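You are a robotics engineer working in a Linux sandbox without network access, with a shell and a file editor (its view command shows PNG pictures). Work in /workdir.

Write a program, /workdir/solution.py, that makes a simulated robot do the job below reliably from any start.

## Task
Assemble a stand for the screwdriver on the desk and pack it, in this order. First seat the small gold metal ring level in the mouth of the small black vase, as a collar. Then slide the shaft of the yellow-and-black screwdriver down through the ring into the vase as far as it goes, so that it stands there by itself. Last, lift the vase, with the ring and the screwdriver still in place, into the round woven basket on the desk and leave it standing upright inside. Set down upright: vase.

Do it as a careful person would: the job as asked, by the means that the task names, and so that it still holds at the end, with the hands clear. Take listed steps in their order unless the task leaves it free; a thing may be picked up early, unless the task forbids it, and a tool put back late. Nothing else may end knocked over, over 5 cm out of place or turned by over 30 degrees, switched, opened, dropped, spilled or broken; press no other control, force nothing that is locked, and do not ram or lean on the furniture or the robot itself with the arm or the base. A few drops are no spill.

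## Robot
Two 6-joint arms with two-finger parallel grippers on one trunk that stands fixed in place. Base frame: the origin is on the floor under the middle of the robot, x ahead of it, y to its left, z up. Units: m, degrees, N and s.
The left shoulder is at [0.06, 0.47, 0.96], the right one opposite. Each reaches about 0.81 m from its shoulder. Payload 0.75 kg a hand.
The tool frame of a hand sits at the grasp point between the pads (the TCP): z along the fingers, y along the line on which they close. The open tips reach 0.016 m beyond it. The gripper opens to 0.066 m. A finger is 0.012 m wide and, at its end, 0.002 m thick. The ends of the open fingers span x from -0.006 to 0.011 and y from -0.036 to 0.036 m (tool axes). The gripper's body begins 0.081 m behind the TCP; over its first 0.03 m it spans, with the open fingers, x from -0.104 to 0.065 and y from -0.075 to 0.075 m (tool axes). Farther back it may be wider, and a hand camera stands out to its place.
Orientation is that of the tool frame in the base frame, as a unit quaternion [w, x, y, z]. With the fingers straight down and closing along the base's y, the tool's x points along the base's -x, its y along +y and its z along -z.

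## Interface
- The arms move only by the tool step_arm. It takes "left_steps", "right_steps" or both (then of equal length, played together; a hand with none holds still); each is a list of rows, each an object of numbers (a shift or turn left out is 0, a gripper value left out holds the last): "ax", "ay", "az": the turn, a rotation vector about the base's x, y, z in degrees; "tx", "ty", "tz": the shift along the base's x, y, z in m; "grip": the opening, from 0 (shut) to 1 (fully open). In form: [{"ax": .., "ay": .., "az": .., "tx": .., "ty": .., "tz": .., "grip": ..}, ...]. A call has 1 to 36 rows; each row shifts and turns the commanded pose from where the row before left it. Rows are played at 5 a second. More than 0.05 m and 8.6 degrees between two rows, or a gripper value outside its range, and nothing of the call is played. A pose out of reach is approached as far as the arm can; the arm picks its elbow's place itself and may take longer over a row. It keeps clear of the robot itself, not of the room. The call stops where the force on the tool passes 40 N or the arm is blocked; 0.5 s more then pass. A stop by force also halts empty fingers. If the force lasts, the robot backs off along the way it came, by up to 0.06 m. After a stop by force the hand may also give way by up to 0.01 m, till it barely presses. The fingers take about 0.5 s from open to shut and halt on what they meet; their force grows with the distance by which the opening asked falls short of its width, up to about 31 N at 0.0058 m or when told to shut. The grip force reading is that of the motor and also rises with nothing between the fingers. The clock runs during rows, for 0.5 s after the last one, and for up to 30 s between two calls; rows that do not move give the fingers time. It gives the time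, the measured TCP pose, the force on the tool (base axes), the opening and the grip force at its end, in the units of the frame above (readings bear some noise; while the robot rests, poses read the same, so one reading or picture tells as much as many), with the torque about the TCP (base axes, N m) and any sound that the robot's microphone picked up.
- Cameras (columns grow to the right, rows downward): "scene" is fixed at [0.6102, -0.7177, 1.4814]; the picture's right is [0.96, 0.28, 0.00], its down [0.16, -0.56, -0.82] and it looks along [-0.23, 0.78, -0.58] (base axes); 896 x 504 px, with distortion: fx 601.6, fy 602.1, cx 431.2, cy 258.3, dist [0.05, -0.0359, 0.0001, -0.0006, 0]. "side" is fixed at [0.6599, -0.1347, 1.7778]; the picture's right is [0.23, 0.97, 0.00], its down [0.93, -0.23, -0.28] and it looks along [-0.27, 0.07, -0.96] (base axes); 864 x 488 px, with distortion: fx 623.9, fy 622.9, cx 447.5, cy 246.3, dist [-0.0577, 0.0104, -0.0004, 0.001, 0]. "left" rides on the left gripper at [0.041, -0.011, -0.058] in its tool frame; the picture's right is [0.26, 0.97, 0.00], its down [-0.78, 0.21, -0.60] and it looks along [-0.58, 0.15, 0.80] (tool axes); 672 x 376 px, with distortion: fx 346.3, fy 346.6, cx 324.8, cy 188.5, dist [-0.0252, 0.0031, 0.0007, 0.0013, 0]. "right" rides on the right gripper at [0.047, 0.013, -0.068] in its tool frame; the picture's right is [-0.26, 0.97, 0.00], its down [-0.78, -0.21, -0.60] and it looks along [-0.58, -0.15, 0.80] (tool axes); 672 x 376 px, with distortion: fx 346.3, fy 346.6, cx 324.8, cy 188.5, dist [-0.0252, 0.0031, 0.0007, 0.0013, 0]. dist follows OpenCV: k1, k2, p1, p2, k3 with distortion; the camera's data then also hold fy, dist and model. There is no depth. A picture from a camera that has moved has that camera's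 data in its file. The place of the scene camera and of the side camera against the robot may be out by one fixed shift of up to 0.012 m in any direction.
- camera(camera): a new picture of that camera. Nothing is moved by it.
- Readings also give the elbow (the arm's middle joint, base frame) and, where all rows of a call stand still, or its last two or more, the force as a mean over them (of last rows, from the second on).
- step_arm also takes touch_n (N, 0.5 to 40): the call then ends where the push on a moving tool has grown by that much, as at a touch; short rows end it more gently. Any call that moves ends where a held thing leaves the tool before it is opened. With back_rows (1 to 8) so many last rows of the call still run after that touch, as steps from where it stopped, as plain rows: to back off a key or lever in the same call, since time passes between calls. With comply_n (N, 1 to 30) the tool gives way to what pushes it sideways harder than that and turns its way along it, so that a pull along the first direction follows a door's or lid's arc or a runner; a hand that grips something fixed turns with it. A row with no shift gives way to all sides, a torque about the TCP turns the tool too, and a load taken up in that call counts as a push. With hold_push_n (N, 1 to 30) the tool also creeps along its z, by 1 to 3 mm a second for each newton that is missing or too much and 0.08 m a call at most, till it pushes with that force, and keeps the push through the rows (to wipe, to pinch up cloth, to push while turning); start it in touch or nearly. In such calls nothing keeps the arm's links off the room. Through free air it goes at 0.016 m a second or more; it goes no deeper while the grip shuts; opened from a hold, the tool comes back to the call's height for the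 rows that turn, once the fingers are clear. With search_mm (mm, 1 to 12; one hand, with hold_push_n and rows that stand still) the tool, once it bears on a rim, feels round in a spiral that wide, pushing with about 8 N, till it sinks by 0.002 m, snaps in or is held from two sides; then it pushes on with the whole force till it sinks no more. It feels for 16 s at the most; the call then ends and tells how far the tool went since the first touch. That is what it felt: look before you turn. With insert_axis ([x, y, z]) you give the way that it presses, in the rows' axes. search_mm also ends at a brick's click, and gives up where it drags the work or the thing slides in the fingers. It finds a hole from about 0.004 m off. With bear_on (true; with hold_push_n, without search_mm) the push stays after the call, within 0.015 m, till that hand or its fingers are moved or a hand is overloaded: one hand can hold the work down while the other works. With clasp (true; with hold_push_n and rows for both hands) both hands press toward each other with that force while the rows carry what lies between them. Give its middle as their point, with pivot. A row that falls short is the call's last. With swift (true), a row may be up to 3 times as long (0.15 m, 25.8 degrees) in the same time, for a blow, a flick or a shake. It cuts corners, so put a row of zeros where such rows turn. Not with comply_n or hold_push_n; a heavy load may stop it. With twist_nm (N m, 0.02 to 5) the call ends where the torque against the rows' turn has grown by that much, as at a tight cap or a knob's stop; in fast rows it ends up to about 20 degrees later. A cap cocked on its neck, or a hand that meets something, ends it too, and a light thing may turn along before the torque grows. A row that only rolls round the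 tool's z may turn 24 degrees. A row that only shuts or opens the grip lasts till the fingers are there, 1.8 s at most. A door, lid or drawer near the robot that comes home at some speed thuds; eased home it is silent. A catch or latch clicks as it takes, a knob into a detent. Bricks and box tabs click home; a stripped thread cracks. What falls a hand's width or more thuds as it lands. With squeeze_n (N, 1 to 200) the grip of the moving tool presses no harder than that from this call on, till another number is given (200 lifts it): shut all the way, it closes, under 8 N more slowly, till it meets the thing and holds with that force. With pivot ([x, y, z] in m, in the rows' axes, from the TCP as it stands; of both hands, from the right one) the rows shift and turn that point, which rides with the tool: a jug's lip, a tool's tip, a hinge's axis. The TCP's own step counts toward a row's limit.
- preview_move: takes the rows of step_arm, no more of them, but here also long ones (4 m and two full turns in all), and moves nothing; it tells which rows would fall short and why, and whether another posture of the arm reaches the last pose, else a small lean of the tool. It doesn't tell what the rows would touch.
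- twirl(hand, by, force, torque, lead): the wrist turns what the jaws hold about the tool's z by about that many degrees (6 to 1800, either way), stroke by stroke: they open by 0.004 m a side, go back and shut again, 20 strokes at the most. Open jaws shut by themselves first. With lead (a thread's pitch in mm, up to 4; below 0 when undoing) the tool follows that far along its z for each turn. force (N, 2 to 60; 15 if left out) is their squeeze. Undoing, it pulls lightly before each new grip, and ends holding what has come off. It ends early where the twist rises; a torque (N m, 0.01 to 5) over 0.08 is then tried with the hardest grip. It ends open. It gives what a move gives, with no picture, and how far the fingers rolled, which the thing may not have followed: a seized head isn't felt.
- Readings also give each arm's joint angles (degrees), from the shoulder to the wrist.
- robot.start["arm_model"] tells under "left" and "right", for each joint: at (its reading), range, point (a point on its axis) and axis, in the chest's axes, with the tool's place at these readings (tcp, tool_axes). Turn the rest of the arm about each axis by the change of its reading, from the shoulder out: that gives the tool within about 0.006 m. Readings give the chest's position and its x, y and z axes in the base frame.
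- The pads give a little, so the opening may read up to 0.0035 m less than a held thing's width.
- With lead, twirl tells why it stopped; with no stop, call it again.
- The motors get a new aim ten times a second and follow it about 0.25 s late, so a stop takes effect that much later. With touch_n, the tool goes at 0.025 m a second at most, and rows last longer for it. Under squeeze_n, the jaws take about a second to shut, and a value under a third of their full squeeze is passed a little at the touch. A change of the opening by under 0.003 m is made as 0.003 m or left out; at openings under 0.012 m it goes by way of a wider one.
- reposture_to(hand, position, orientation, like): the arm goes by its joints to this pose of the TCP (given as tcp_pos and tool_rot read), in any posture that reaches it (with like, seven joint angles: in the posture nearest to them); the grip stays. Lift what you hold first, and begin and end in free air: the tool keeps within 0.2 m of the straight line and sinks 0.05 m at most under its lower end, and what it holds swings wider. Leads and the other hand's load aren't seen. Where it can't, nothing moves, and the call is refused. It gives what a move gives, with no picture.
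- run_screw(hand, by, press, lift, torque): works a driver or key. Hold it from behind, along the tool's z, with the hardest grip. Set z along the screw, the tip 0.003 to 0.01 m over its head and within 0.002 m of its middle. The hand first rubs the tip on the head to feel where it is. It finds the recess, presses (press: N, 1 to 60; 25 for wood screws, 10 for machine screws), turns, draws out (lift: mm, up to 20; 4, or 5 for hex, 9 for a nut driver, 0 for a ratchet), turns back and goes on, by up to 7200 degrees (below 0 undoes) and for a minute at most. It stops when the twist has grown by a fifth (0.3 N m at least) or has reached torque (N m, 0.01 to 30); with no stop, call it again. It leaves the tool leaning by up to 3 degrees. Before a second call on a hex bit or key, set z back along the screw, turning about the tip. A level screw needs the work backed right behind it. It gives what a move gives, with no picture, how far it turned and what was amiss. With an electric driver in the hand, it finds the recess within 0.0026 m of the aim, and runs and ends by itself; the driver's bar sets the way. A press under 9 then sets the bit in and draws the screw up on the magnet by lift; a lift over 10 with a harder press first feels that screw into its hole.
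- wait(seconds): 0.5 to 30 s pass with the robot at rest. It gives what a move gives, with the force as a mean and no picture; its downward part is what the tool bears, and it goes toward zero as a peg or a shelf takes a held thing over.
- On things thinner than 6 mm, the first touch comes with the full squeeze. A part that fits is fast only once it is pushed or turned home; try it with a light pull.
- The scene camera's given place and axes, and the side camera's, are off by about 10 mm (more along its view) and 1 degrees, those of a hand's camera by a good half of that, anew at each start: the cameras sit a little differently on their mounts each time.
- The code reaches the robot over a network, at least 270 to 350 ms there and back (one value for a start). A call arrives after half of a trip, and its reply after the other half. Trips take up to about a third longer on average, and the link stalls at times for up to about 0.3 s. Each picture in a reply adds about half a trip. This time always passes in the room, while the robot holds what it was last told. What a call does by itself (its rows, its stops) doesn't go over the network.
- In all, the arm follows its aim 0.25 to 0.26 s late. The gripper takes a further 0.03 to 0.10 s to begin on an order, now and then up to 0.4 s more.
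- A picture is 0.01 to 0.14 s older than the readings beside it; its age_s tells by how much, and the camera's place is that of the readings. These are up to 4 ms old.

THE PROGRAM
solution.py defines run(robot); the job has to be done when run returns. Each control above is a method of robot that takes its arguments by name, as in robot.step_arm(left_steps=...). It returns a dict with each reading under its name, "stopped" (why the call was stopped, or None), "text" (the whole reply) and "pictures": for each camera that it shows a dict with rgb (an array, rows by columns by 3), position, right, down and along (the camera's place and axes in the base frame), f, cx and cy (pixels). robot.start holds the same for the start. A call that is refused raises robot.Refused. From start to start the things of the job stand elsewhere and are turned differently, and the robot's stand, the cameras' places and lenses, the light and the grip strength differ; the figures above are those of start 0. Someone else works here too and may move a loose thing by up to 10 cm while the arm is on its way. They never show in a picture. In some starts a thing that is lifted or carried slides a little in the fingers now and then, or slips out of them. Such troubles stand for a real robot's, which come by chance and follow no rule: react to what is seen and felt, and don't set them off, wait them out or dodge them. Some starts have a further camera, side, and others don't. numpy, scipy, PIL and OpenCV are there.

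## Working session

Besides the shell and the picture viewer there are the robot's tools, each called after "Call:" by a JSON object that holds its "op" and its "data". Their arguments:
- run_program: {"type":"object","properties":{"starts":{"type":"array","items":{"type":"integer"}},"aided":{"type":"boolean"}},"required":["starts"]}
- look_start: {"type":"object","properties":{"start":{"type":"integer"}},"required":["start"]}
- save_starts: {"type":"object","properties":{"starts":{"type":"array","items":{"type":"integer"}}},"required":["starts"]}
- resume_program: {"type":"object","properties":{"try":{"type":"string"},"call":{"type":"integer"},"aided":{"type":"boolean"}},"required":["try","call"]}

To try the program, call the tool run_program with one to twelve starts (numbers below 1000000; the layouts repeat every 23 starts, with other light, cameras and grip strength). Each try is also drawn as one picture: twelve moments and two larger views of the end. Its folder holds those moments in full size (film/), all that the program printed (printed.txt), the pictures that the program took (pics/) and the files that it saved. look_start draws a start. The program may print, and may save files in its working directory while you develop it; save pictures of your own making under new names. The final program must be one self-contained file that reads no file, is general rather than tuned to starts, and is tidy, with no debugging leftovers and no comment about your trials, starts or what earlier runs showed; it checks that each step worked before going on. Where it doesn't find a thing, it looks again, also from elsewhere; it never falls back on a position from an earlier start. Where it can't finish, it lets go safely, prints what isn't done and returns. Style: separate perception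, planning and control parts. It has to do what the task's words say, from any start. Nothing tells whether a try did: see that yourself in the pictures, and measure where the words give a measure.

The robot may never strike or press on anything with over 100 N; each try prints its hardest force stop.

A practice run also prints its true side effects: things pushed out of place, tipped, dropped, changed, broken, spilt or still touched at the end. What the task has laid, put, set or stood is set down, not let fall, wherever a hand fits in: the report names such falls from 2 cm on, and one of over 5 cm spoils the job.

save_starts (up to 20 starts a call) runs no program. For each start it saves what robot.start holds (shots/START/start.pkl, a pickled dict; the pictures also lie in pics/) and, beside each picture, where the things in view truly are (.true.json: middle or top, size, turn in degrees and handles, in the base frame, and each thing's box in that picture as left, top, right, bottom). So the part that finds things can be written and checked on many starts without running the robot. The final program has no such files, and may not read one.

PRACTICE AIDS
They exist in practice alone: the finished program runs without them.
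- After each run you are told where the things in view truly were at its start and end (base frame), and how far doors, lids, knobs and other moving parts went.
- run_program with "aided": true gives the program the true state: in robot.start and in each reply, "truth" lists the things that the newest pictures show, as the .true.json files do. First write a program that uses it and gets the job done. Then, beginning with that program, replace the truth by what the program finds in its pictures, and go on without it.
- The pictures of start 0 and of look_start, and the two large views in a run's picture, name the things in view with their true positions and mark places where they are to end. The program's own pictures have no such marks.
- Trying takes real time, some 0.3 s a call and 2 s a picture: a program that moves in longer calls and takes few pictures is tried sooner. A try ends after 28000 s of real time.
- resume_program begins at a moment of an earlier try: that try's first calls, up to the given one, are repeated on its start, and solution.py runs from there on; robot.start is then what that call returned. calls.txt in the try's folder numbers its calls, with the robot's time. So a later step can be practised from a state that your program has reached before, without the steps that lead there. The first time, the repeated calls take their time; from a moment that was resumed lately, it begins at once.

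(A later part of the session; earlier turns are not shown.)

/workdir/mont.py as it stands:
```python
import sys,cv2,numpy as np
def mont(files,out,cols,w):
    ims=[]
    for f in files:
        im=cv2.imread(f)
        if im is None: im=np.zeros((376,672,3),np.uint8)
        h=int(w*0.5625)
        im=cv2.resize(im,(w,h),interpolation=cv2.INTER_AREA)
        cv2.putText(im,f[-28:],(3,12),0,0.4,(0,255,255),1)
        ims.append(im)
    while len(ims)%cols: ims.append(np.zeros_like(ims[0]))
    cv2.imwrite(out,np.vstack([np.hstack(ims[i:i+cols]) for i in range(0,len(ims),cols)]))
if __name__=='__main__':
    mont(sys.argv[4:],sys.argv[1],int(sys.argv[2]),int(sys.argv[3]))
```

Call:
{"op": "run_program", "data": {"starts": [2], "aided": true}}

```text
start 2: the program ran to its end; ended at 23 s after 23 calls; force stops 0; side effects: none; picture: runs/003_start2/film.png
truly, at the start (base frame, m): throwing ring middle [0.4, 0.01, 0.805], turned 0.0 degrees; clay vase middle [0.37, 0.13, 0.855], turned 0.0 degrees; cross screwdriver middle [0.53, -0.07, 0.815], turned 0.0 degrees; coiled basket middle [0.408, -0.193, 0.835], turned 95.0 degrees; clay hen middle [0.38, 0.29, 0.848], turned -90.0 degrees; display turntable switch middle [0.486, 0.11, 0.846], turned to -0.0 degrees (shut 0.0, open 36.0); voice fader middle [0.402, -0.32, 0.85], slid to 0.0 (shut 0.0, open 0.064); display turntable plate middle [0.61, 0.18, 0.841], turned to 0.0 degrees (shut 0.0, open 360.0); display turntable middle [0.59, 0.18, 0.817], turned -90.0 degrees; keys fader middle [0.402, -0.376, 0.85], slid to 0.0 (shut 0.0, open 0.064); voice bass knob middle [0.51, -0.32, 0.85], turned to 130.0 degrees (shut 0.0, open 260.0); tape fader middle [0.402, -0.432, 0.85], slid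 to 0.0 (shut 0.0, open 0.064); voice treble knob middle [0.562, -0.32, 0.85], turned to 130.0 degrees (shut 0.0, open 260.0); keys bass knob middle [0.51, -0.376, 0.85], turned to 130.0 degrees (shut 0.0, open 260.0)
truly, at the end (base frame, m): throwing ring middle [0.4, 0.01, 0.805], turned 0.0 degrees; clay vase middle [0.37, 0.13, 0.855], turned 0.0 degrees; cross screwdriver middle [0.53, -0.07, 0.815], turned 0.0 degrees; coiled basket middle [0.408, -0.193, 0.835], turned 95.0 degrees; clay hen middle [0.38, 0.29, 0.848], turned -90.0 degrees; voice fader middle [0.402, -0.32, 0.85], slid to 0.0 (shut 0.0, open 0.064); display turntable switch middle [0.486, 0.11, 0.846], turned to -0.0 degrees (shut 0.0, open 36.0); voice bass knob middle [0.51, -0.32, 0.85], turned to 130.0 degrees (shut 0.0, open 260.0); keys fader middle [0.402, -0.376, 0.85], slid to 0.0 (shut 0.0, open 0.064); voice treble knob middle [0.562, -0.32, 0.85], turned to 130.0 degrees (shut 0.0, open 260.0); keys bass knob middle [0.51, -0.376, 0.85], turned to 130.0 degrees (shut 0.0, open 260.0); display turntable plate middle [0.61, 0.18, 0.841], turned to 0.0 degrees (shut 0.0, open 360.0); tape fader middle [0.402, -0.432, 0.85], slid to 0.0 (shut 0.0, open 0.064); display turntable middle [0.59, 0.18, 0.817], turned -90.0 degrees; voice gain knob middle [0.614, -0.32, 0.85], turned to 0.0 degrees (shut 0.0, open 260.0); keys treble knob middle [0.562, -0.376, 0.85], turned to 130.0 degrees (shut 0.0, open 260.0)
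truly, parts that move: display turntable switch turns from 0 (shut) to 36 (open) degrees: -0 at the start, -0 to -0 on the way, -0 at the end; voice fader slides from 0 (shut) to 64 (open) mm: 0 at the start, 0 to 0 on the way, 0 at the end; display turntable plate turns from 0 (shut) to 360 (open) degrees: 0 at the start, 0 to 0 on the way, 0 at the end; keys fader slides from 0 (shut) to 64 (open) mm: 0 at the start, 0 to 0 on the way, 0 at the end; voice bass knob turns from 0 (shut) to 260 (open) degrees: 130 at the start, 130 to 130 on the way, 130 at the end; tape fader slides from 0 (shut) to 64 (open) mm: 0 at the start, 0 to 0 on the way, 0 at the end; voice treble knob turns from 0 (shut) to 260 (open) degrees: 130 at the start, 130 to 130 on the way, 130 at the end; keys bass knob turns from 0 (shut) to 260 (open) degrees: 130 at the start, 130 to 130 on the way, 130 at the end
.0, 74.5, 0.1, 99.3, 49.9]
left_elbow: [0.121, 0.397, 1.2511]
right_tcp_pos: [0.3335, -0.0937, 1.0356]
right_tool_rot: [-0.005, -0.001, 1.0, -0.004]
right_ft_force: [-8.9, -12.1, -7.7]
right_torque: [0.25, -0.26, 0.01]
right_gripper_width: 0.0659
right_grasp_force: 0.1
right_joint angles: [53.9, 22.2, 0.0, 63.9, 0.2, 94.6, 53.7]
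right_elbow: [0.1591, -0.3339, 1.2151]
right joints allow a turn about the tool's z of: [120.0, -220.0]
chest position: [0.0, 0.0, 0.9599]
chest axes: [[1.0, 0.0, 0.0], [0.0, 1.0, 0.0], [0.0, 0.0, 1.0]]
== step_arm {'right_steps': (1, {'ty': -0.002})} 1.42 None
time_s: 21.6
left_tcp_pos: [0.3098, 0.1712, 1.0964]
left_tool_rot: [-0.003, 0.001, 1.0, 0.004]
left_ft_force: [0.0, -0.2, -0.2]
left_torque: [-0.03, 0.07, -0.01]
left_gripper_width: 0.0659
left_grasp_force: 0.2
left_joint angles: [50.0, 6.8, 0.0, 74.5, 0.1, 99.3, 49.9]
left_elbow: [0.121, 0.397, 1.2511]
right_tcp_pos: [0.3335, -0.0935, 1.036]
right_tool_rot: [-0.004, -0.001, 1.0, -0.004]
right_ft_force: [-0.9, -0.7, 0.1]
right_torque: [0.01, -0.05, -0.03]
right_gripper_width: 0.0659
right_grasp_force: 0.1
right_joint angles: [53.9, 22.2, 0.0, 63.8, 0.2, 94.7, 53.8]
right_elbow: [0.1591, -0.3339, 1.2151]
right joints allow a turn about the tool's z of: [120.0, -220.0]
chest position: [0.0, 0.0, 0.9599]
chest axes: [[1.0, 0.0, 0.0], [0.0, 1.0, 0.0], [0.0, 0.0, 1.0]]
== step_arm {'right_steps': (1, {'ty': -0.002})} 1.7 None
time_s: 22.6
left_tcp_pos: [0.3098, 0.1712, 1.0964]
left_tool_rot: [-0.003, 0.001, 1.0, 0.004]
left_ft_force: [-0.7, -1.0, 0.4]
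left_torque: [0.02, 0.05, 0.0]
left_gripper_width: 0.0659
left_grasp_force: 0.0
left_joint angles: [50.0, 6.8, 0.0, 74.5, 0.1, 99.3, 49.9]
left_elbow: [0.121, 0.397, 1.2511]
right_tcp_pos: [0.3331, -0.0941, 1.0344]
right_tool_rot: [-0.006, -0.001, 1.0, -0.006]
right_ft_force: [8.5, 11.7, 7.0]
right_torque: [-0.31, 0.21, -0.04]
right_gripper_width: 0.0659
right_grasp_force: 0.1
right_joint angles: [53.9, 22.2, 0.0, 64.1, 0.2, 94.6, 53.7]
right_elbow: [0.1591, -0.3339, 1.2151]
right joints allow a turn about the tool's z of: [120.0, -220.0]
chest position: [0.0, 0.0, 0.9599]
chest axes: [[1.0, 0.0, 0.0], [0.0, 1.0, 0.0], [0.0, 0.0, 1.0]]
== preview_move {'right_steps': (1, {'ty': 0.3, 'tx': 0.2})} 0.46 None
right hand would fall short: row 1 (row 1: the arm is stretched; short by 0.287 m and 0.0 degrees; no clear posture reaches the last pose from here)
== preview_move {'right_steps': (1, {'ay': -60})} 0.38 None
every row is in reach
```

```bash
cd /workdir; ls -R runs | head -40; cat runs/003_start2/calls.txt | head -30; head -c 600 runs/003_start2/printed.txt; echo; grep -E "^==|right_tcp|right_ft|right_tool|right_gr" runs/003_start2/printed.txt | paste -sd' ' | sed 's/==/\n==/g' | sed 's/right_//g' | cut -c1-230
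```

```text
runs:
003_start2

runs/003_start2:
calls.txt
film
film.png
log.pkl
pics
printed.txt
solution.py

runs/003_start2/film:
00_0s.png
01_0s.png
02_5s.png
03_5s.png
04_11s.png
05_11s.png
06_17s.png
07_17s.png
08_22s.png
09_22s.png
10_23s.png
11_23s.png

runs/003_start2/pics:
000_left.json
000_left.png
000_right.json
000_right.png
000_scene.json
000_scene.png
000_side.json
000_side.png
001_right.json
001_right.png
003_right.json
003_right.png
004_left.json
1 0.2 s camera
2 1.8 s step_arm
3 2.0 s camera
4 2.5 s camera
5 3.8 s step_arm
6 5.1 s step_arm
7 6.5 s step_arm
8 7.9 s step_arm
9 9.3 s step_arm
10 10.7 s step_arm
11 12.5 s wait
12 13.5 s step_arm
13 14.5 s step_arm
14 15.5 s step_arm
15 16.5 s step_arm
16 17.5 s step_arm
17 18.6 s step_arm
18 19.6 s step_arm
19 20.6 s step_arm
20 21.6 s step_arm
21 22.6 s step_arm
22 22.9 s preview_move
23 23.2 s preview_move
/workdir/runs/003_start2 ['Refused', 'start']
{'throwing ring': {'name': 'throwing ring', 'centre': [0.4, 0.01, 0.805], 'size': [0.047, 0.048, 0.014], 'yaw': 0.0, 'tilt': 0, 'foot_top_z': [0.798, 0.812]}, 'clay vase': {'name': 'clay vase', 'centre': [0.37, 0.13, 0.855], 'size': [0.08, 0.076, 0.111], 'yaw': 0.0, 'tilt': 0, 'foot_top_z': [0.8, 0.911]}, 'cross screwdriver': {'name': 'cross screwdriver', 'centre': [0.53, -0.07, 0.815], 'size': [0.204, 0.034, 0.031], 'yaw': 0.0, 'tilt': 0, 'foot_top_z': [0.8, 0.831], 'handles': [[0.474, -0.07, 0.815]]}, 'coiled basket': {'name': 'coiled basket', 'c

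== camera {'camera': 'right'} 0.89 ['right'] 
== step_arm {'steps': (1, {'grip': 0.0}), 'left_steps': (1, {'grip': 0.0})} 1.96 None tcp_pos: [0.2737, -0.0967, 1.0952] tool_rot: [-0.004, -0.001, 1.0, -0.005] ft_force: [2.3, 3.8, 3.3] gripper_width: 0.0 grasp_force: 26.2 
== camera {'camera': 'right'} 0.85 ['right'] 
== camera {'camera': 'left'} 1.04 ['left'] 
== step_arm {'steps': (1, {'grip': 0.5}), 'left_steps': (1, {'grip': 0.5})} 1.61 None tcp_pos: [0.2737, -0.0967, 1.0951] tool_rot: [-0.004, -0.001, 1.0, -0.005] ft_force: [2.8, 4.9, 3.4] gripper_width: 0.0329 grasp_force: 0.0 
== step_arm {'steps': (1, {'grip': 1.0}), 'left_steps': (1, {'grip': 1.0})} 1.55 None tcp_pos: [0.2738, -0.0967, 1.095] tool_rot: [-0.004, -0.001, 1.0, -0.005] ft_force: [3.2, 5.0, 4.2] gripper_width: 0.0659 grasp_force: 0.1 
== step_arm {'steps': (3, {'tz': 0.0})} 2.04 None tcp_pos: [0.2738, -0.0967, 1.0949] tool_rot: [-0.004, -0.001, 1.0, -0.005] ft_force: [1.1, 4.7, 2.9] gripper_width: 0.0659 grasp_force: 0.0 
== step_arm {'steps': (3, {'tx': 0.02})} 1.85 None tcp_pos: [0.3322, -0.0996, 1.0973] tool_rot: [-0.002, 0.0, 1.0, -0.001] ft_force: [-12.2, -17.2, -12.0] gripper_width: 0.0659 grasp_force: 0.1 
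== step_arm {'steps': (3, {'tz': 0.0})} 1.72 None tcp_pos: [0.3328, -0.099, 1.0977] tool_rot: [-0.002, 0.0, 1.0, 0.0] ft_force: [-13.1, -16.5, -11.9] gripper_width: 0.0659 grasp_force: 0.0 
== step_arm {'steps': (3, {'tz': -0.02})} 1.92 None tcp_pos: [0.3342, -0.0971, 1.0254] tool_rot: [-0.011, 0.0, 1.0, -0.013] ft_force: [13.7, 17.9, 4.5] gripper_width: 0.0659 grasp_force: 0.0 
== wait {'seconds': 1} 2.43 None tcp_pos: [0.3339, -0.0974, 1.0249] tool_rot: [-0.011, 0.0, 1.0, -0.012] ft_force: [12.4, 17.1, 5.2] gripper_width: 0.0659 grasp_force: 0.0 
== step_arm {'steps': (1, {'tz': -0.002})} 1.24 None tcp_pos: [0.3342, -0.0967, 1.0249] tool_rot: [-0.01, 0.0, 1.0, -0.01] ft_force: [11.9, 16.5, 6.8] gripper_width: 0.0659 grasp_force: 0.1 
== step_arm {'steps': (1, {'tz': -0.002})} 1.25 None tcp_pos: [0.334, -0.0972, 1.0217] tool_rot: [-0.01, 0.0, 1.0, -0.012] ft_force: [12.4, 17.0, 5.7] gripper_width: 0.0659 grasp_force: 0.1 
== step_arm {'steps': (1, {'tz': 0.002})} 1.28 None tcp_pos: [0.3339, -0.0973, 1.0218] tool_rot: [-0.01, 0.0, 1.0, -0.012] ft_force: [2.8, 3.6, -5.0] gripper_width: 0.0659 grasp_force: 0.1 
== step_arm {'steps': (1, {'tz': 0.002})} 1.36 None tcp_pos: [0.3337, -0.0978, 1.0238] tool_rot: [-0.012, 0.0, 1.0, -0.012] ft_force: [-2.2, -1.8, -7.8] gripper_width: 0.0659 grasp_force: 0.0 
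== step_arm {'steps': (1, {'tz': 0.002})} 1.62 None tcp_pos: [0.3335, -0.0977, 1.0266] tool_rot: [-0.01, 0.0, 1.0, -0.011] ft_force: [-2.2, -3.4, -9.0] gripper_width: 0.0659 grasp_force: 0.1 
== step_arm {'steps': (1, {'ty': 0.002})} 1.33 None tcp_pos: [0.3342, -0.097, 1.0279] tool_rot: [-0.01, 0.0, 1.0, -0.01] ft_force: [-4.5, -4.9, -7.2] gripper_width: 0.0659 grasp_force: 0.1 
== step_arm {'steps': (1, {'ty': 0.002})} 1.22 None tcp_pos: [0.3342, -0.0955, 1.0315] tool_rot: [-0.007, -0.001, 1.0, -0.007] ft_force: [-4.7, -10.1, -7.7] gripper_width: 0.0659 grasp_force: 0.2 
== step_arm {'steps': (1, {'ty': 0.002})} 1.28 None tcp_pos: [0.3335, -0.0937, 1.0356] tool_rot: [-0.005, -0.001, 1.0, -0.004] ft_force: [-8.9, -12.1, -7.7] gripper_width: 0.0659 grasp_force: 0.1 
== step_arm {'steps': (1, {'ty': -0.002})} 1.42 None tcp_pos: [0.3335, -0.0935, 1.036] tool_rot: [-0.004, -0.001, 1.0, -0.004] ft_force: [-0.9, -0.7, 0.1] gripper_width: 0.0659 grasp_force: 0.1 
== step_arm {'steps': (1, {'ty': -0.002})} 1.7 None tcp_pos: [0.3331, -0.0941, 1.0344] tool_rot: [-0.006, -0.001, 1.0, -0.006] ft_force: [8.5, 11.7, 7.0] gripper_width: 0.0659 grasp_force: 0.1 
== preview_move {'steps': (1, {'ty': 0.3, 'tx': 0.2})} 0.46 None 
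== preview_move {'steps': (1, {'ay': -60})} 0.38 None
```

```bash
cd /workdir; cat > kin.py <<'E'
import numpy as np
from scipy.spatial.transform import Rotation as Ro
np.set_printoptions(precision=3,suppress=True,linewidth=220)
IDX=[0,1,3,4,5,6]
def rot(q): return Ro.from_quat([*q[1:],q[0]]).as_matrix()
def rv(v): return Ro.from_rotvec(v).as_matrix()
def lg(R): return Ro.from_matrix(R).as_rotvec()
class Kin:
    def __init__(s,start,h):
        m=start['arm_model'][h]; c=np.array([0,0,0.96])
        s.at=np.radians(np.array(m['at'])[IDX]); s.pt=np.array(m['point'])[IDX]+c; s.ax=np.array(m['axis'])[IDX]
        s.ax/=np.linalg.norm(s.ax,axis=1)[:,None]
        s.rng=np.radians(np.array(m['range'])[IDX])
        s.tcp=np.array(m['tcp'])+c; s.R=Ro.from_matrix(np.array(m['tool_axes']).T).as_matrix()
    def fk(s,q,full=False):
        R=np.eye(3);t=np.zeros(3);A=[];P=[]
        for i in range(6):
            A.append(R@s.ax[i]);P.append(R@s.pt[i]+t)
            Ri=rv(s.ax[i]*(q[i]-s.at[i])); t=t+R@(s.pt[i]-Ri@s.pt[i]); R=R@Ri
        p=R@s.tcp+t; A=np.array(A);P=np.array(P)
        J=np.vstack([np.cross(A,p-P).T,A.T])
        return (p,R@s.R,J,P) if full else (p,R@s.R)
    def ik(s,p,R,q):
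        q=np.array(q,float)
        for _ in range(60):
            pp,RR,J,_P=s.fk(q,True); e=np.r_[p-pp,lg(R@RR.T)]
            if np.abs(e).max()<1e-6: break
            d=np.linalg.solve(J.T@J+1e-5*np.eye(6),J.T@e); q+=d*min(1,0.3/np.abs(d).max())
        return q,np.abs(e).max()
def Q(r,h): return np.radians(np.array(r[h+'_joint angles'])[IDX])
E
cat > a1.py <<'E'
from kin import *
import pickle
s=pickle.load(open('shots/2/start.pkl','rb'))
L=pickle.load(open('runs/003_start2/log.pkl','rb'))
print(L[1][2].keys()); print(L[0][2].keys())
K=Kin(s,'right')
p=np.array(s['right_tcp_pos']);R=rot(s['right_tool_rot'])
for n,k,r in L:
    if n not in('step_arm','wait'): continue
    for row in k.get('right_steps',[]): p=p+[row.get(a,0) for a in('tx','ty','tz')]
    q=Q(r,'right'); pf,Rf,J,_=K.fk(q,True)
    qm,_=K.ik(np.array(r['right_tcp_pos']),rot(r['right_tool_rot']),q)
    qc,_=K.ik(p,R,q)
    tau=J.T@np.r_[r['right_ft_force'],r['right_torque']]
    print(1000*(pf-r['right_tcp_pos']),np.degrees(qc-qm),tau,np.degrees(qm))
E
python3 a1.py
```

```text
dict_keys(['stopped', 'text', 'time_s', 'left_tcp_pos', 'left_tool_rot', 'left_ft_force', 'left_mean force', 'left_torque', 'left_gripper_width', 'left_grasp_force', 'left_joint angles', 'left_elbow', 'right_tcp_pos', 'right_tool_rot', 'right_ft_force', 'right_mean force', 'right_torque', 'right_gripper_width', 'right_grasp_force', 'right_joint angles', 'right_elbow', "left joints allow a turn about the tool's z of", "right joints allow a turn about the tool's z of", 'chest position', 'chest axes', 'truth', 'pictures'])
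dict_keys(['stopped', 'text', 'taken', 'truth', 'pictures'])
[-0.129  0.117 -0.376] [ 0.007  0.026 -0.057  0.     0.032  0.007] [-0.057 -0.515 -1.263 -0.149 -0.571  0.012] [ 60.155  15.856  62.091   0.15  102.787  60.019]
[-0.073  0.215  0.471] [ 0.007  0.031 -0.084  0.     0.054  0.007] [ 0.001 -0.392 -1.457 -0.125 -0.814  0.001] [ 60.155  15.851  62.118   0.15  102.765  60.019]
[-0.292  0.007  0.063] [ 0.018  0.024 -0.094  0.     0.07   0.018] [-0.167 -0.754 -1.785 -0.126 -0.922  0.041] [ 60.143  15.858  62.128   0.15  102.749  60.007]
[-0.292  0.007  0.163] [ 0.018  0.029 -0.121  0.     0.092  0.018] [ 0.583 -0.327 -1.184  0.181 -0.622  0.011] [ 60.143  15.852  62.155   0.15  102.727  60.007]
[ 0.173  0.032 -0.289] [ 0.108  1.29  -1.676 -0.09   0.891 -0.031] [-0.186  2.313  5.569 -0.171  3.888  0.021] [ 53.634  23.128  50.497   0.155 106.616  53.625]
[-0.08  -0.097 -0.288] [ 0.153  1.109 -1.307 -0.161  0.794 -0.007] [0.299 2.298 5.54  0.04  3.91  0.061] [ 53.589  23.309  50.128   0.225 106.712  53.6  ]
[0.091 0.181 0.298] [ 0.13  -0.843 -0.597 -0.101  0.226  0.011] [-0.231 -0.292 -5.26  -0.196 -4.158  0.034] [53.612 22.499 65.459  0.162 94.001 53.567]
[0.355 0.434 0.036] [ 0.151 -0.668 -0.963 -0.168  0.51   0.029] [ 0.044 -0.713 -5.211 -0.065 -3.861  0.023] [53.591 22.325 65.826  0.23  93.717 53.548]
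[ 0.205 -0.063  0.311] [ 0.149 -0.664 -0.584 -0.212  0.378  0.025] [ 0.086 -1.523 -5.561 -0.001 -3.723  0.001] [53.593 22.294 65.87   0.274 93.452 53.552]
[-0.157 -0.325 -0.122] [ 0.107 -0.695 -0.767 -0.077  0.408 -0.009] [-0.003 -1.011 -5.412 -0.069 -3.834  0.043] [53.635 22.302 66.472  0.139 93.026 53.586]
[-0.057 -0.225 -0.222] [ 0.105 -0.64  -1.215 -0.077  0.802 -0.012] [-0.077  2.257  0.25  -0.128 -1.278  0.022] [53.637 22.27  66.501  0.139 93.028 53.589]
[ 0.113  0.234 -0.128] [ 0.2   -0.614 -1.26  -0.259  0.684  0.075] [ 0.336  3.085  2.469  0.054  0.153 -0.008] [53.542 22.271 66.122  0.32  93.543 53.503]
[ 0.206 -0.012 -0.028] [ 0.123 -0.414 -1.415 -0.145  0.868  0.003] [-0.142  3.534  3.049 -0.117  0.395  0.031] [53.619 22.1   65.848  0.206 93.759 53.575]
[-0.117 -0.201  0.221] [ 0.316 -0.199 -1.5   -0.21   0.829  0.19 ] [ 0.345  2.536  3.011  0.057  0.935 -0.009] [53.572 22.263 65.344  0.273 94.008 53.533]
[-0.047 -0.241  0.249] [ 0.319  0.251 -1.507 -0.137  0.867  0.312] [-0.98   2.473  3.964 -0.531  1.834 -0.028] [53.712 22.195 64.754  0.202 94.185 53.556]
[0.222 0.115 0.302] [ 0.271  0.672 -1.379 -0.157  0.732  0.26 ] [ 0.048  2.088  4.625 -0.054  2.626 -0.01 ] [53.903 22.16  64.021  0.224 94.54  53.751]
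[ 0.201 -0.114  0.424] [ 0.074  0.298 -0.714 -0.067  0.509  0.069] [ 0.117 -0.168  0.129  0.026  0.181  0.03 ] [53.957 22.149 63.96   0.132 94.544 53.799]
[0.252 0.008 0.466] [-0.045 -0.152 -0.32  -0.118  0.244 -0.053] [-0.037 -1.797 -4.308 -0.006 -2.492  0.041] [53.932 22.217 64.164  0.182 94.593 53.777]
```

```bash
cd /workdir; cat > devlib.py <<'E'
import sys; sys.path.insert(0,'/workdir')
from kin import *
import pickle,time
def toolR(yaw,tilt,roll=0):
    """fingers down, tilted outward (along yaw) by tilt, then rolled about the tool z"""
    R0=np.diag([-1.,1,-1])
    return rv([0,0,np.radians(yaw)])@rv([0,-np.radians(tilt),0])@R0@rv([0,0,np.radians(roll)])
SH={'left':np.array([0.06,0.47,0.96]),'right':np.array([0.06,-0.47,0.96])}
def radial(h,p): d=np.array(p)-SH[h]; return np.degrees(np.arctan2(d[1],d[0]))
class Bot:
    def __init__(s,robot):
        s.robot=robot; s.r=robot.start; s.log=[('start',{},robot.start)]
        s.K={h:Kin(robot.start,h) for h in SH}
        s.cmd={h:(np.array(s.r[h+'_tcp_pos']),rot(s.r[h+'_tool_rot'])) for h in SH}
        s.T={t['name']:t for t in robot.start.get('truth',[])}
    def call(s,name,**k):
        r=getattr(s.robot,name)(**k)
        if 'left_tcp_pos' in r: s.r=r
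        for t in r.get('truth',[]): s.T[t['name']]=t
        s.log.append((name,k,r,{h:s.cmd[h] for h in SH},s.r))
        if r.get('stopped'): print('STOPPED',r['stopped'])
        return r
    def pose(s,h): return np.array(s.r[h+'_tcp_pos']),rot(s.r[h+'_tool_rot'])
    def q(s,h): return Q(s.r,h)
    def rows(s,h,poses,grip=None,**k):
        rows=[];p0,R0=s.cmd[h]
        for p,R in poses:
            d=p-p0;a=np.degrees(lg(R@R0.T)); rows.append(dict(tx=d[0],ty=d[1],tz=d[2],ax=a[0],ay=a[1],az=a[2])); p0,R0=p,R
        if grip is not None: rows[0]['grip']=grip
        rows=[{a:float(b) for a,b in r.items()} for r in rows]
        for i in range(0,len(rows),36):
            s.cmd[h]=poses[min(i+35,len(poses)-1)]
            r=s.call('step_arm',**{h+'_steps':rows[i:i+36]},**k)
        return r
    def line(s,h,p,R=None,step=0.03,grip=None,hold=1,**k):
        p0,R0=s.cmd[h]; p=np.array(p,float); R=R0 if R is None else R; w=lg(R@R0.T)
        n=int(max(1,np.ceil(np.linalg.norm(p-p0)/step),np.ceil(np.degrees(np.linalg.norm(w))/7)))
        return s.rows(h,[(p0+(p-p0)*t,rv(w*t)@R0) for t in np.arange(1,n+1)/n]+[(p,R)]*hold,grip,**k)
    def joints(s,h,q1,grip=None,hold=1):
        K=s.K[h]; q0,_=K.ik(*s.cmd[h],s.q(h)); n=1
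        while True:
            P=[K.fk(q0+(q1-q0)*t) for t in np.arange(0,n+1)/n]
            if all(np.linalg.norm(a[0]-b[0])<0.03 and np.linalg.norm(lg(a[1]@b[1].T))<0.12 for a,b in zip(P,P[1:])) and np.abs(q1-q0).max()/n<0.14: break
            n+=1
        return s.rows(h,P[1:]+[P[-1]]*hold,grip)
    def pic(s,c): return s.call('camera',camera=c)['pictures'][c]
    def grip(s,h,g,**k): return s.call('step_arm',**{h+'_steps':[{'grip':g}]},**k)
    def save(s): pickle.dump(s.log,open('log.pkl','wb'))
E
cat > solution.py <<'E'
import sys; sys.path.insert(0,'/workdir')
from devlib import *
def run(robot):
    b=Bot(robot); V=np.array(b.T['clay vase']['centre']); V[2]=0
    def visit(h,d,dyaw,tilt,roll=0):
        p=V+d; R=toolR(radial(h,p)+dyaw,tilt,roll)
        q,e=b.K[h].ik(p,R,b.q(h))
        if e>1e-4: print('unreach',h,d); return
        b.joints(h,q); b.pic(h); print(h,d,np.degrees(q),np.degrees(b.q(h)-q))
    b.line('left',[0.2,0.25,1.12],toolR(-40,0))
    for a in [((-0.08,-0.25,1.05),0,0,0),((-0.05,-0.2,1.05),0,0,30),((-0.05,-0.2,1.0),0,0,-30),((0.0,-0.3,1.0),0,0,60),((0.05,-0.25,1.0),0,0,90),((0.1,-0.35,1.0),0,0,-60),
              ((0.05,-0.2,0.95),0,10,50),((0.08,-0.2,0.9),0,15,45),((0.0,-0.16,0.9),0,10,0),((0.02,-0.135,0.86),0,20,0),((-0.02,-0.1,1.02),0,10,0),((-0.03,-0.3,1.1),0,-15,0),((0.0,-0.4,1.05),0,-15,40),((-0.05,-0.3,1.0),0,25,0),((-0.03,-0.15,1.0),0,25,0)]:
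        visit('right',*a)
    b.line('right',[0.25,-0.25,1.12],toolR(30,0))
    for a in [((-0.05,0.05,1.08),0,0,0),((-0.05,0.0,1.05),0,0,-40),((-0.05,0.02,1.0),0,0,-20),((-0.02,0.02,0.96),0,0,0),((-0.005,0.005,0.94),0,15,0),((0.0,-0.03,1.05),0,0,30),((0.02,-0.07,1.0),0,10,0),((0.03,-0.1,0.95),0,15,-30),((0.025,-0.115,0.87),0,20,0),((0.03,-0.1,1.05),0,15,-60),((0.0,0.05,1.1),0,-15,0),((0.08,0.02,1.05),0,0,60),((0.0,-0.05,1.05),0,30,0)]:
        visit('left',*a)
    b.pic('scene');b.pic('side')
    b.save()
E
```

```text
(no output)
```

Call:
{"op": "run_program", "data": {"starts": [2,6], "aided": true}}

```text
start 2: the program ran to its end; ended at 89 s after 60 calls; force stops 0; side effects: none; picture: runs/004_start2/film.png
truly, at the start (base frame, m): throwing ring middle [0.4, 0.01, 0.805], turned 0.0 degrees; clay vase middle [0.37, 0.13, 0.855], turned 0.0 degrees; cross screwdriver middle [0.53, -0.07, 0.815], turned 0.0 degrees; coiled basket middle [0.408, -0.193, 0.835], turned 95.0 degrees; clay hen middle [0.38, 0.29, 0.848], turned -90.0 degrees; display turntable switch middle [0.486, 0.11, 0.846], turned to -0.0 degrees (shut 0.0, open 36.0); voice fader middle [0.402, -0.32, 0.85], slid to 0.0 (shut 0.0, open 0.064); display turntable plate middle [0.61, 0.18, 0.841], turned to 0.0 degrees (shut 0.0, open 360.0); display turntable middle [0.59, 0.18, 0.817], turned -90.0 degrees; keys fader middle [0.402, -0.376, 0.85], slid to 0.0 (shut 0.0, open 0.064); voice bass knob middle [0.51, -0.32, 0.85], turned to 130.0 degrees (shut 0.0, open 260.0); tape fader middle [0.402, -0.432, 0.85], slid to 0.0 (shut 0.0, open 0.064); voice treble knob middle [0.562, -0.32, 0.85], turned to 130.0 degrees (shut 0.0, open 260.0); keys bass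 knob middle [0.51, -0.376, 0.85], turned to 130.0 degrees (shut 0.0, open 260.0)
truly, at the end (base frame, m): throwing ring middle [0.4, 0.01, 0.805], turned 0.0 degrees; clay vase middle [0.37, 0.13, 0.855], turned 0.0 degrees; cross screwdriver middle [0.53, -0.07, 0.815], turned 0.0 degrees; coiled basket middle [0.408, -0.193, 0.835], turned 95.0 degrees; display turntable switch middle [0.486, 0.11, 0.846], turned to -0.0 degrees (shut 0.0, open 36.0); clay hen middle [0.38, 0.29, 0.848], turned -90.0 degrees; voice fader middle [0.402, -0.32, 0.85], slid to 0.0 (shut 0.0, open 0.064); display turntable plate middle [0.61, 0.18, 0.841], turned to 0.0 degrees (shut 0.0, open 360.0); display turntable middle [0.59, 0.18, 0.817], turned -90.0 degrees; keys fader middle [0.402, -0.376, 0.85], slid to 0.0 (shut 0.0, open 0.064); tape fader middle [0.402, -0.432, 0.85], slid to 0.0 (shut 0.0, open 0.064); voice bass knob middle [0.51, -0.32, 0.85], turned to 130.0 degrees (shut 0.0, open 260.0); main fader middle [0.402, -0.488, 0.85], slid to 0.0 (shut 0.0, open 0.064); keys bass knob middle [0.51, -0.376, 0.85], turned to 130.0 degrees (shut 0.0, open 260.0); tape bass knob middle [0.51, -0.432, 0.85], turned to 130.0 degrees (shut 0.0, open 260.0); voice treble knob middle [0.562, -0.32, 0.85], turned to 130.0 degrees (shut 0.0, open 260.0)
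truly, parts that move: display turntable switch turns from 0 (shut) to 36 (open) degrees: -0 at the start, -0 to -0 on the way, -0 at the end; voice fader slides from 0 (shut) to 64 (open) mm: 0 at the start, 0 to 0 on the way, 0 at the end; display turntable plate turns from 0 (shut) to 360 (open) degrees: 0 at the start, 0 to 0 on the way, 0 at the end; keys fader slides from 0 (shut) to 64 (open) mm: 0 at the start, 0 to 0 on the way, 0 at the end; voice bass knob turns from 0 (shut) to 260 (open) degrees: 130 at the start, 130 to 130 on the way, 130 at the end; tape fader slides from 0 (shut) to 64 (open) mm: 0 at the start, 0 to 0 on the way, 0 at the end; voice treble knob turns from 0 (shut) to 260 (open) degrees: 130 at the start, 130 to 130 on the way, 130 at the end; keys bass knob turns from 0 (shut) to 260 (open) degrees: 130 at the start, 130 to 130 on the way, 130 at the end
2, 0.95) [48.009 31.124 66.401  0.032 72.49  49.931] [-0.209 -1.124  1.399  0.268 -0.69  -0.331]
right (0.08, -0.2, 0.9) [45.721 34.29  71.44   0.033 59.288 44.923] [ 0.079 -1.59   2.06   0.367 -1.088 -0.223]
right (0.0, -0.16, 0.9) [54.83  33.375 72.292 -0.007 64.364 -0.057] [-0.63  -0.775  1.308  1.307 -0.264 -0.943]
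right (0.02, -0.135, 0.86) [54.634 36.464 76.723 -0.006 46.843 -0.056] [-0.334 -0.864  0.477  1.606  0.457 -1.344]
right (-0.02, -0.1, 1.02) [59.883 46.281 25.771 -0.006 97.978 -0.058] [-0.483 -0.681  1.129  1.206 -0.278 -0.442]
right (-0.03, -0.3, 1.1) [ 46.971  23.263  51.099  -0.009 120.667  -0.061] [-0.171  2.137 -1.299  1.109  0.433 -0.039]
right (0.0, -0.4, 1.05) [ 32.823  11.997  77.639   0.022 105.384  39.947] [ 0.077  1.203 -0.539  0.378  0.416 -0.547]
right (-0.05, -0.3, 1.0) [ 49.078  -6.622 112.837  -0.003  48.815  -0.061] [-0.978  0.822 -0.637  1.703  1.185 -1.739]
right (-0.03, -0.15, 1.0) [58.105 17.965 80.839 -0.005 56.227 -0.058] [-0.605 -0.565  0.561  1.505  0.073 -1.242]
left (-0.05, 0.05, 1.08) [48.129  6.054 78.657  0.002 95.334 -0.04 ] [-0.229 -0.654  0.443  0.898  0.466 -0.16 ]
left (-0.05, 0.0, 1.05) [52.592 13.584 74.109  0.028 92.343 39.952] [-0.292 -0.984  1.091  0.372 -0.143 -0.152]
left (-0.05, 0.02, 1.0) [50.907 10.976 87.356  0.016 81.711 19.953] [-0.307  1.124  0.144  0.584  0.089 -0.353]
left (-0.02, 0.02, 0.96) [47.821 16.16  87.7    0.002 76.185 -0.041] [-0.521 -1.06   0.6    0.898  0.115 -0.559]
left (-0.005, 0.005, 0.94) [47.69  12.175 98.875  0.    53.994 -0.039] [-0.49   1.125  0.225  1.3    0.406 -1.161]
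left (0.0, -0.03, 1.05) [ 50.053  26.347  54.583  -0.019  99.109 -30.039] [-0.653 -0.047 -0.083  1.119  0.791  0.039]
left (0.02, -0.07, 1.0) [51.175 27.588 62.721  0.001 79.735 -0.041] [-0.575 -0.788  0.479  1.199  0.265 -0.759]
left (0.03, -0.1, 0.95) [52.305 31.464 66.56   0.024 67.016 29.944] [-0.405 -0.864  0.84   0.776 -0.316 -0.844]
left (0.025, -0.115, 0.87) [53.642 34.698 77.85   0.    47.496 -0.04 ] [-0.442 -0.698  0.55   1.3    0.104 -1.16 ]
left (0.03, -0.1, 1.05) [52.3   32.321 45.901  0.038 86.803 59.946] [ 0.2    1.379  1.899 -0.038 -1.103  0.054]
left (0.0, 0.05, 1.1) [ 43.096  27.533  44.134   0.004 123.378  -0.04 ] [-0.196  1.967 -0.034  0.996  0.122  0.54 ]
left (0.08, 0.02, 1.05) [ 39.382  32.85   43.662  -0.034 103.513 -60.042] [-0.282  0.75  -1.462  1.134  1.987  0.242]
left (0.0, -0.05, 1.05) [51.526  7.772 87.235 -0.002 55.038 -0.038] [-0.726  1.428  0.165  1.502  0.162 -1.762]

start 6: the program ran to its end; ended at 90 s after 60 calls; force stops 0; side effects: clay vase was dragged, not carried; picture: runs/004_start6/film.png
truly, at the start (base frame, m): throwing ring middle [0.4, 0.01, 0.805], turned 0.0 degrees; clay vase middle [0.37, 0.13, 0.855], turned 0.0 degrees; cross screwdriver middle [0.53, -0.07, 0.815], turned 0.0 degrees; coiled basket middle [0.443, -0.19, 0.835], turned -8.0 degrees; clay hen middle [0.38, 0.29, 0.848], turned -90.0 degrees; display turntable switch middle [0.486, 0.11, 0.846], turned to -0.0 degrees (shut 0.0, open 36.0); voice fader middle [0.402, -0.32, 0.85], slid to 0.0 (shut 0.0, open 0.064); keys fader middle [0.402, -0.376, 0.85], slid to 0.0 (shut 0.0, open 0.064); voice bass knob middle [0.51, -0.32, 0.85], turned to 130.0 degrees (shut 0.0, open 260.0); display turntable plate middle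 [0.61, 0.18, 0.841], turned to 0.0 degrees (shut 0.0, open 360.0); display turntable middle [0.59, 0.18, 0.817], turned -90.0 degrees; voice treble knob middle [0.562, -0.32, 0.85], turned to 130.0 degrees (shut 0.0, open 260.0); tape fader middle [0.402, -0.432, 0.85], slid to 0.0 (shut 0.0, open 0.064)
truly, at the end (base frame, m): throwing ring middle [0.4, 0.01, 0.805], turned 0.0 degrees; clay vase middle [0.412, 0.187, 0.855], turned 3.0 degrees; cross screwdriver middle [0.53, -0.07, 0.815], turned 0.0 degrees; coiled basket middle [0.443, -0.19, 0.835], turned -8.0 degrees; display turntable switch middle [0.486, 0.11, 0.846], turned to -0.0 degrees (shut 0.0, open 36.0); clay hen middle [0.38, 0.29, 0.848], turned -90.0 degrees; voice fader middle [0.402, -0.32, 0.85], slid to 0.0 (shut 0.0, open 0.064); display turntable plate middle [0.61, 0.18, 0.841], turned to 0.0 degrees (shut 0.0, open 360.0); display turntable middle [0.59, 0.18, 0.817], turned -90.0 degrees; keys fader middle [0.402, -0.376, 0.85], slid to 0.0 (shut 0.0, open 0.064); tape fader middle [0.402, -0.432, 0.85], slid to 0.0 (shut 0.0, open 0.064); voice bass knob middle [0.51, -0.32, 0.85], turned to 130.0 degrees (shut 0.0, open 260.0); main fader middle [0.402, -0.488, 0.85], slid to 0.0 (shut 0.0, open 0.064); keys bass knob middle [0.51, -0.376, 0.85], turned to 130.0 degrees (shut 0.0, open 260.0); tape bass knob middle [0.51, -0.432, 0.85], turned to 130.0 degrees (shut 0.0, open 260.0); voice treble knob middle [0.562, -0.32, 0.85], turned to 130.0 degrees (shut 0.0, open 260.0)
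truly, parts that move: display turntable switch turns from 0 (shut) to 36 (open) degrees: -0 at the start, -0 to -0 on the way, -0 at the end; voice fader slides from 0 (shut) to 64 (open) mm: 0 at the start, 0 to 0 on the way, 0 at the end; keys fader slides from 0 (shut) to 64 (open) mm: 0 at the start, 0 to 0 on the way, 0 at the end; voice bass knob turns from 0 (shut) to 260 (open) degrees: 130 at the start, 130 to 130 on the way, 130 at the end; display turntable plate turns from 0 (shut) to 360 (open) degrees: 0 at the start, 0 to 0 on the way, 0 at the end; voice treble knob turns from 0 (shut) to 260 (open) degrees: 130 at the start, 130 to 130 on the way, 130 at the end; tape fader slides from 0 (shut) to 64 (open) mm: 0 at the start, 0 to 0 on the way, 0 at the end; keys bass knob turns from 0 (shut) to 260 (open) degrees: 130 at the start, 130 to 130 on the way, 130 at the end
2, 0.95) [48.003 31.155 66.356  0.042 72.515 49.93 ] [-0.303 -1.355  1.144  0.258 -0.515 -0.73 ]
right (0.08, -0.2, 0.9) [45.716 34.318 71.398  0.043 59.314 44.923] [-0.316 -1.618  1.602  0.357 -0.914 -0.423]
right (0.0, -0.16, 0.9) [54.834 33.39  72.276  0.003 64.377 -0.047] [-0.634 -0.49   0.924  1.397 -0.177 -0.953]
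right (0.02, -0.135, 0.86) [54.638 36.479 76.706  0.001 46.858 -0.046] [-0.338 -1.179  0.894  1.499  0.242 -1.454]
right (-0.02, -0.1, 1.02) [59.886 46.287 25.774  0.004 97.981 -0.049] [-0.886  1.713 -3.374  1.196  2.219 -0.551]
right (-0.03, -0.3, 1.1) [ 46.975  23.276  51.094   0.005 120.674  -0.049] [-0.675  1.924 -1.194  1.295  0.426 -0.251]
right (0.0, -0.4, 1.05) [ 32.819  12.026  77.612   0.033 105.394  39.949] [-0.319  1.274 -0.712  0.267  0.706 -0.749]
right (-0.05, -0.3, 1.0) [ 49.087  -6.605 112.817   0.001  48.831  -0.045] [-0.587  0.505 -0.517  1.299  1.369 -0.955]
right (-0.03, -0.15, 1.0) [58.11  17.98  80.822  0.002 56.241 -0.047] [-0.81  -0.28   0.478  1.598  0.159 -1.553]
left (-0.05, 0.05, 1.08) [48.119  6.041 78.665  0.006 95.333 -0.048] [ 0.281 -0.741  1.035  0.494 -0.033  0.448]
left (-0.05, 0.0, 1.05) [52.587 13.573 74.115  0.035 92.339 39.95 ] [-0.387 -0.573  0.685  0.265  0.161 -0.55 ]
left (-0.05, 0.02, 1.0) [50.901 10.963 87.369  0.022 81.704 19.948] [-0.401  0.837  0.531  0.478 -0.204 -0.048]
left (-0.02, 0.02, 0.96) [47.812 16.147 87.716  0.006 76.176 -0.047] [-0.412 -0.947  0.584  0.794  0.024 -0.353]
left (-0.005, 0.005, 0.94) [47.68  12.166 98.895  0.007 53.978 -0.048] [-0.38   0.934  0.305  1.093  0.322 -0.852]
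left (0.0, -0.03, 1.05) [ 50.042  26.336  54.589  -0.018  99.107 -30.049] [-0.542  0.264 -0.689  1.118  1.093 -0.051]
left (0.02, -0.07, 1.0) [51.167 27.575 62.738  0.006 79.725 -0.047] [-0.467 -0.375  0.262  0.994  0.075 -0.953]
left (0.03, -0.1, 0.95) [52.3   31.454 66.576  0.032 67.002 29.94 ] [-0.3   -1.154  1.624  0.568 -0.902 -0.64 ]
left (0.025, -0.115, 0.87) [53.634 34.692 77.87   0.007 47.477 -0.048] [-0.334 -0.492  0.93   1.193 -0.377 -1.252]
left (0.03, -0.1, 1.05) [52.298 32.316 45.902  0.048 86.797 59.946] [ 0.302  0.984  2.698 -0.048 -1.697  0.154]
left (0.0, 0.05, 1.1) [ 43.088  27.527  44.122   0.004 123.39   -0.048] [-0.188  2.073 -0.222  0.796  0.21   0.448]
left (0.08, 0.02, 1.05) [ 39.369  32.846  43.654  -0.036 103.515 -60.054] [-0.069  0.654 -1.454  0.836  2.385  0.154]
left (0.0, -0.05, 1.05) [51.516  7.762 87.255  0.008 55.021 -0.048] [-0.716  1.138  0.345  1.392  0.179 -1.352]
```

```bash
cd /workdir; python3 - <<'E'
import pickle
L=pickle.load(open('runs/004_start6/log.pkl','rb'))
last=None
for i,e in enumerate(L):
    for t in e[2].get('truth',[]):
        if t['name']=='clay vase' and t['centre']!=last:
            last=t['centre']; r=e[4] if i else e[2]; print(i,e[0],last,t['tilt'],r['left_tcp_pos'],r['right_tcp_pos'],r['time_s'])
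E
ls runs/004_start6/pics | head -30; python3 mont.py v/a.png 5 384 $(ls runs/004_start6/pics/*t.png | tail -n +3)
```

```text
0 start [0.37, 0.13, 0.855] 0 [0.3057, 0.1788, 1.1234] [0.2799, -0.0759, 1.0955] 0.0
39 step_arm [0.412, 0.186, 0.855] 0 [0.3488, 0.1522, 0.9639] [0.2536, -0.2481, 1.1189] 62.6
40 camera [0.412, 0.187, 0.855] 0 [0.3488, 0.1522, 0.9639] [0.2536, -0.2481, 1.1189] 62.6
000_left.json
000_left.png
000_right.json
000_right.png
000_scene.json
000_scene.png
000_side.json
000_side.png
003_right.json
003_right.png
006_right.json
006_right.png
009_right.json
009_right.png
011_right.json
011_right.png
014_right.json
014_right.png
017_right.json
017_right.png
019_right.json
019_right.png
022_right.json
022_right.png
024_right.json
024_right.png
027_right.json
027_right.png
029_right.json
029_right.png
```

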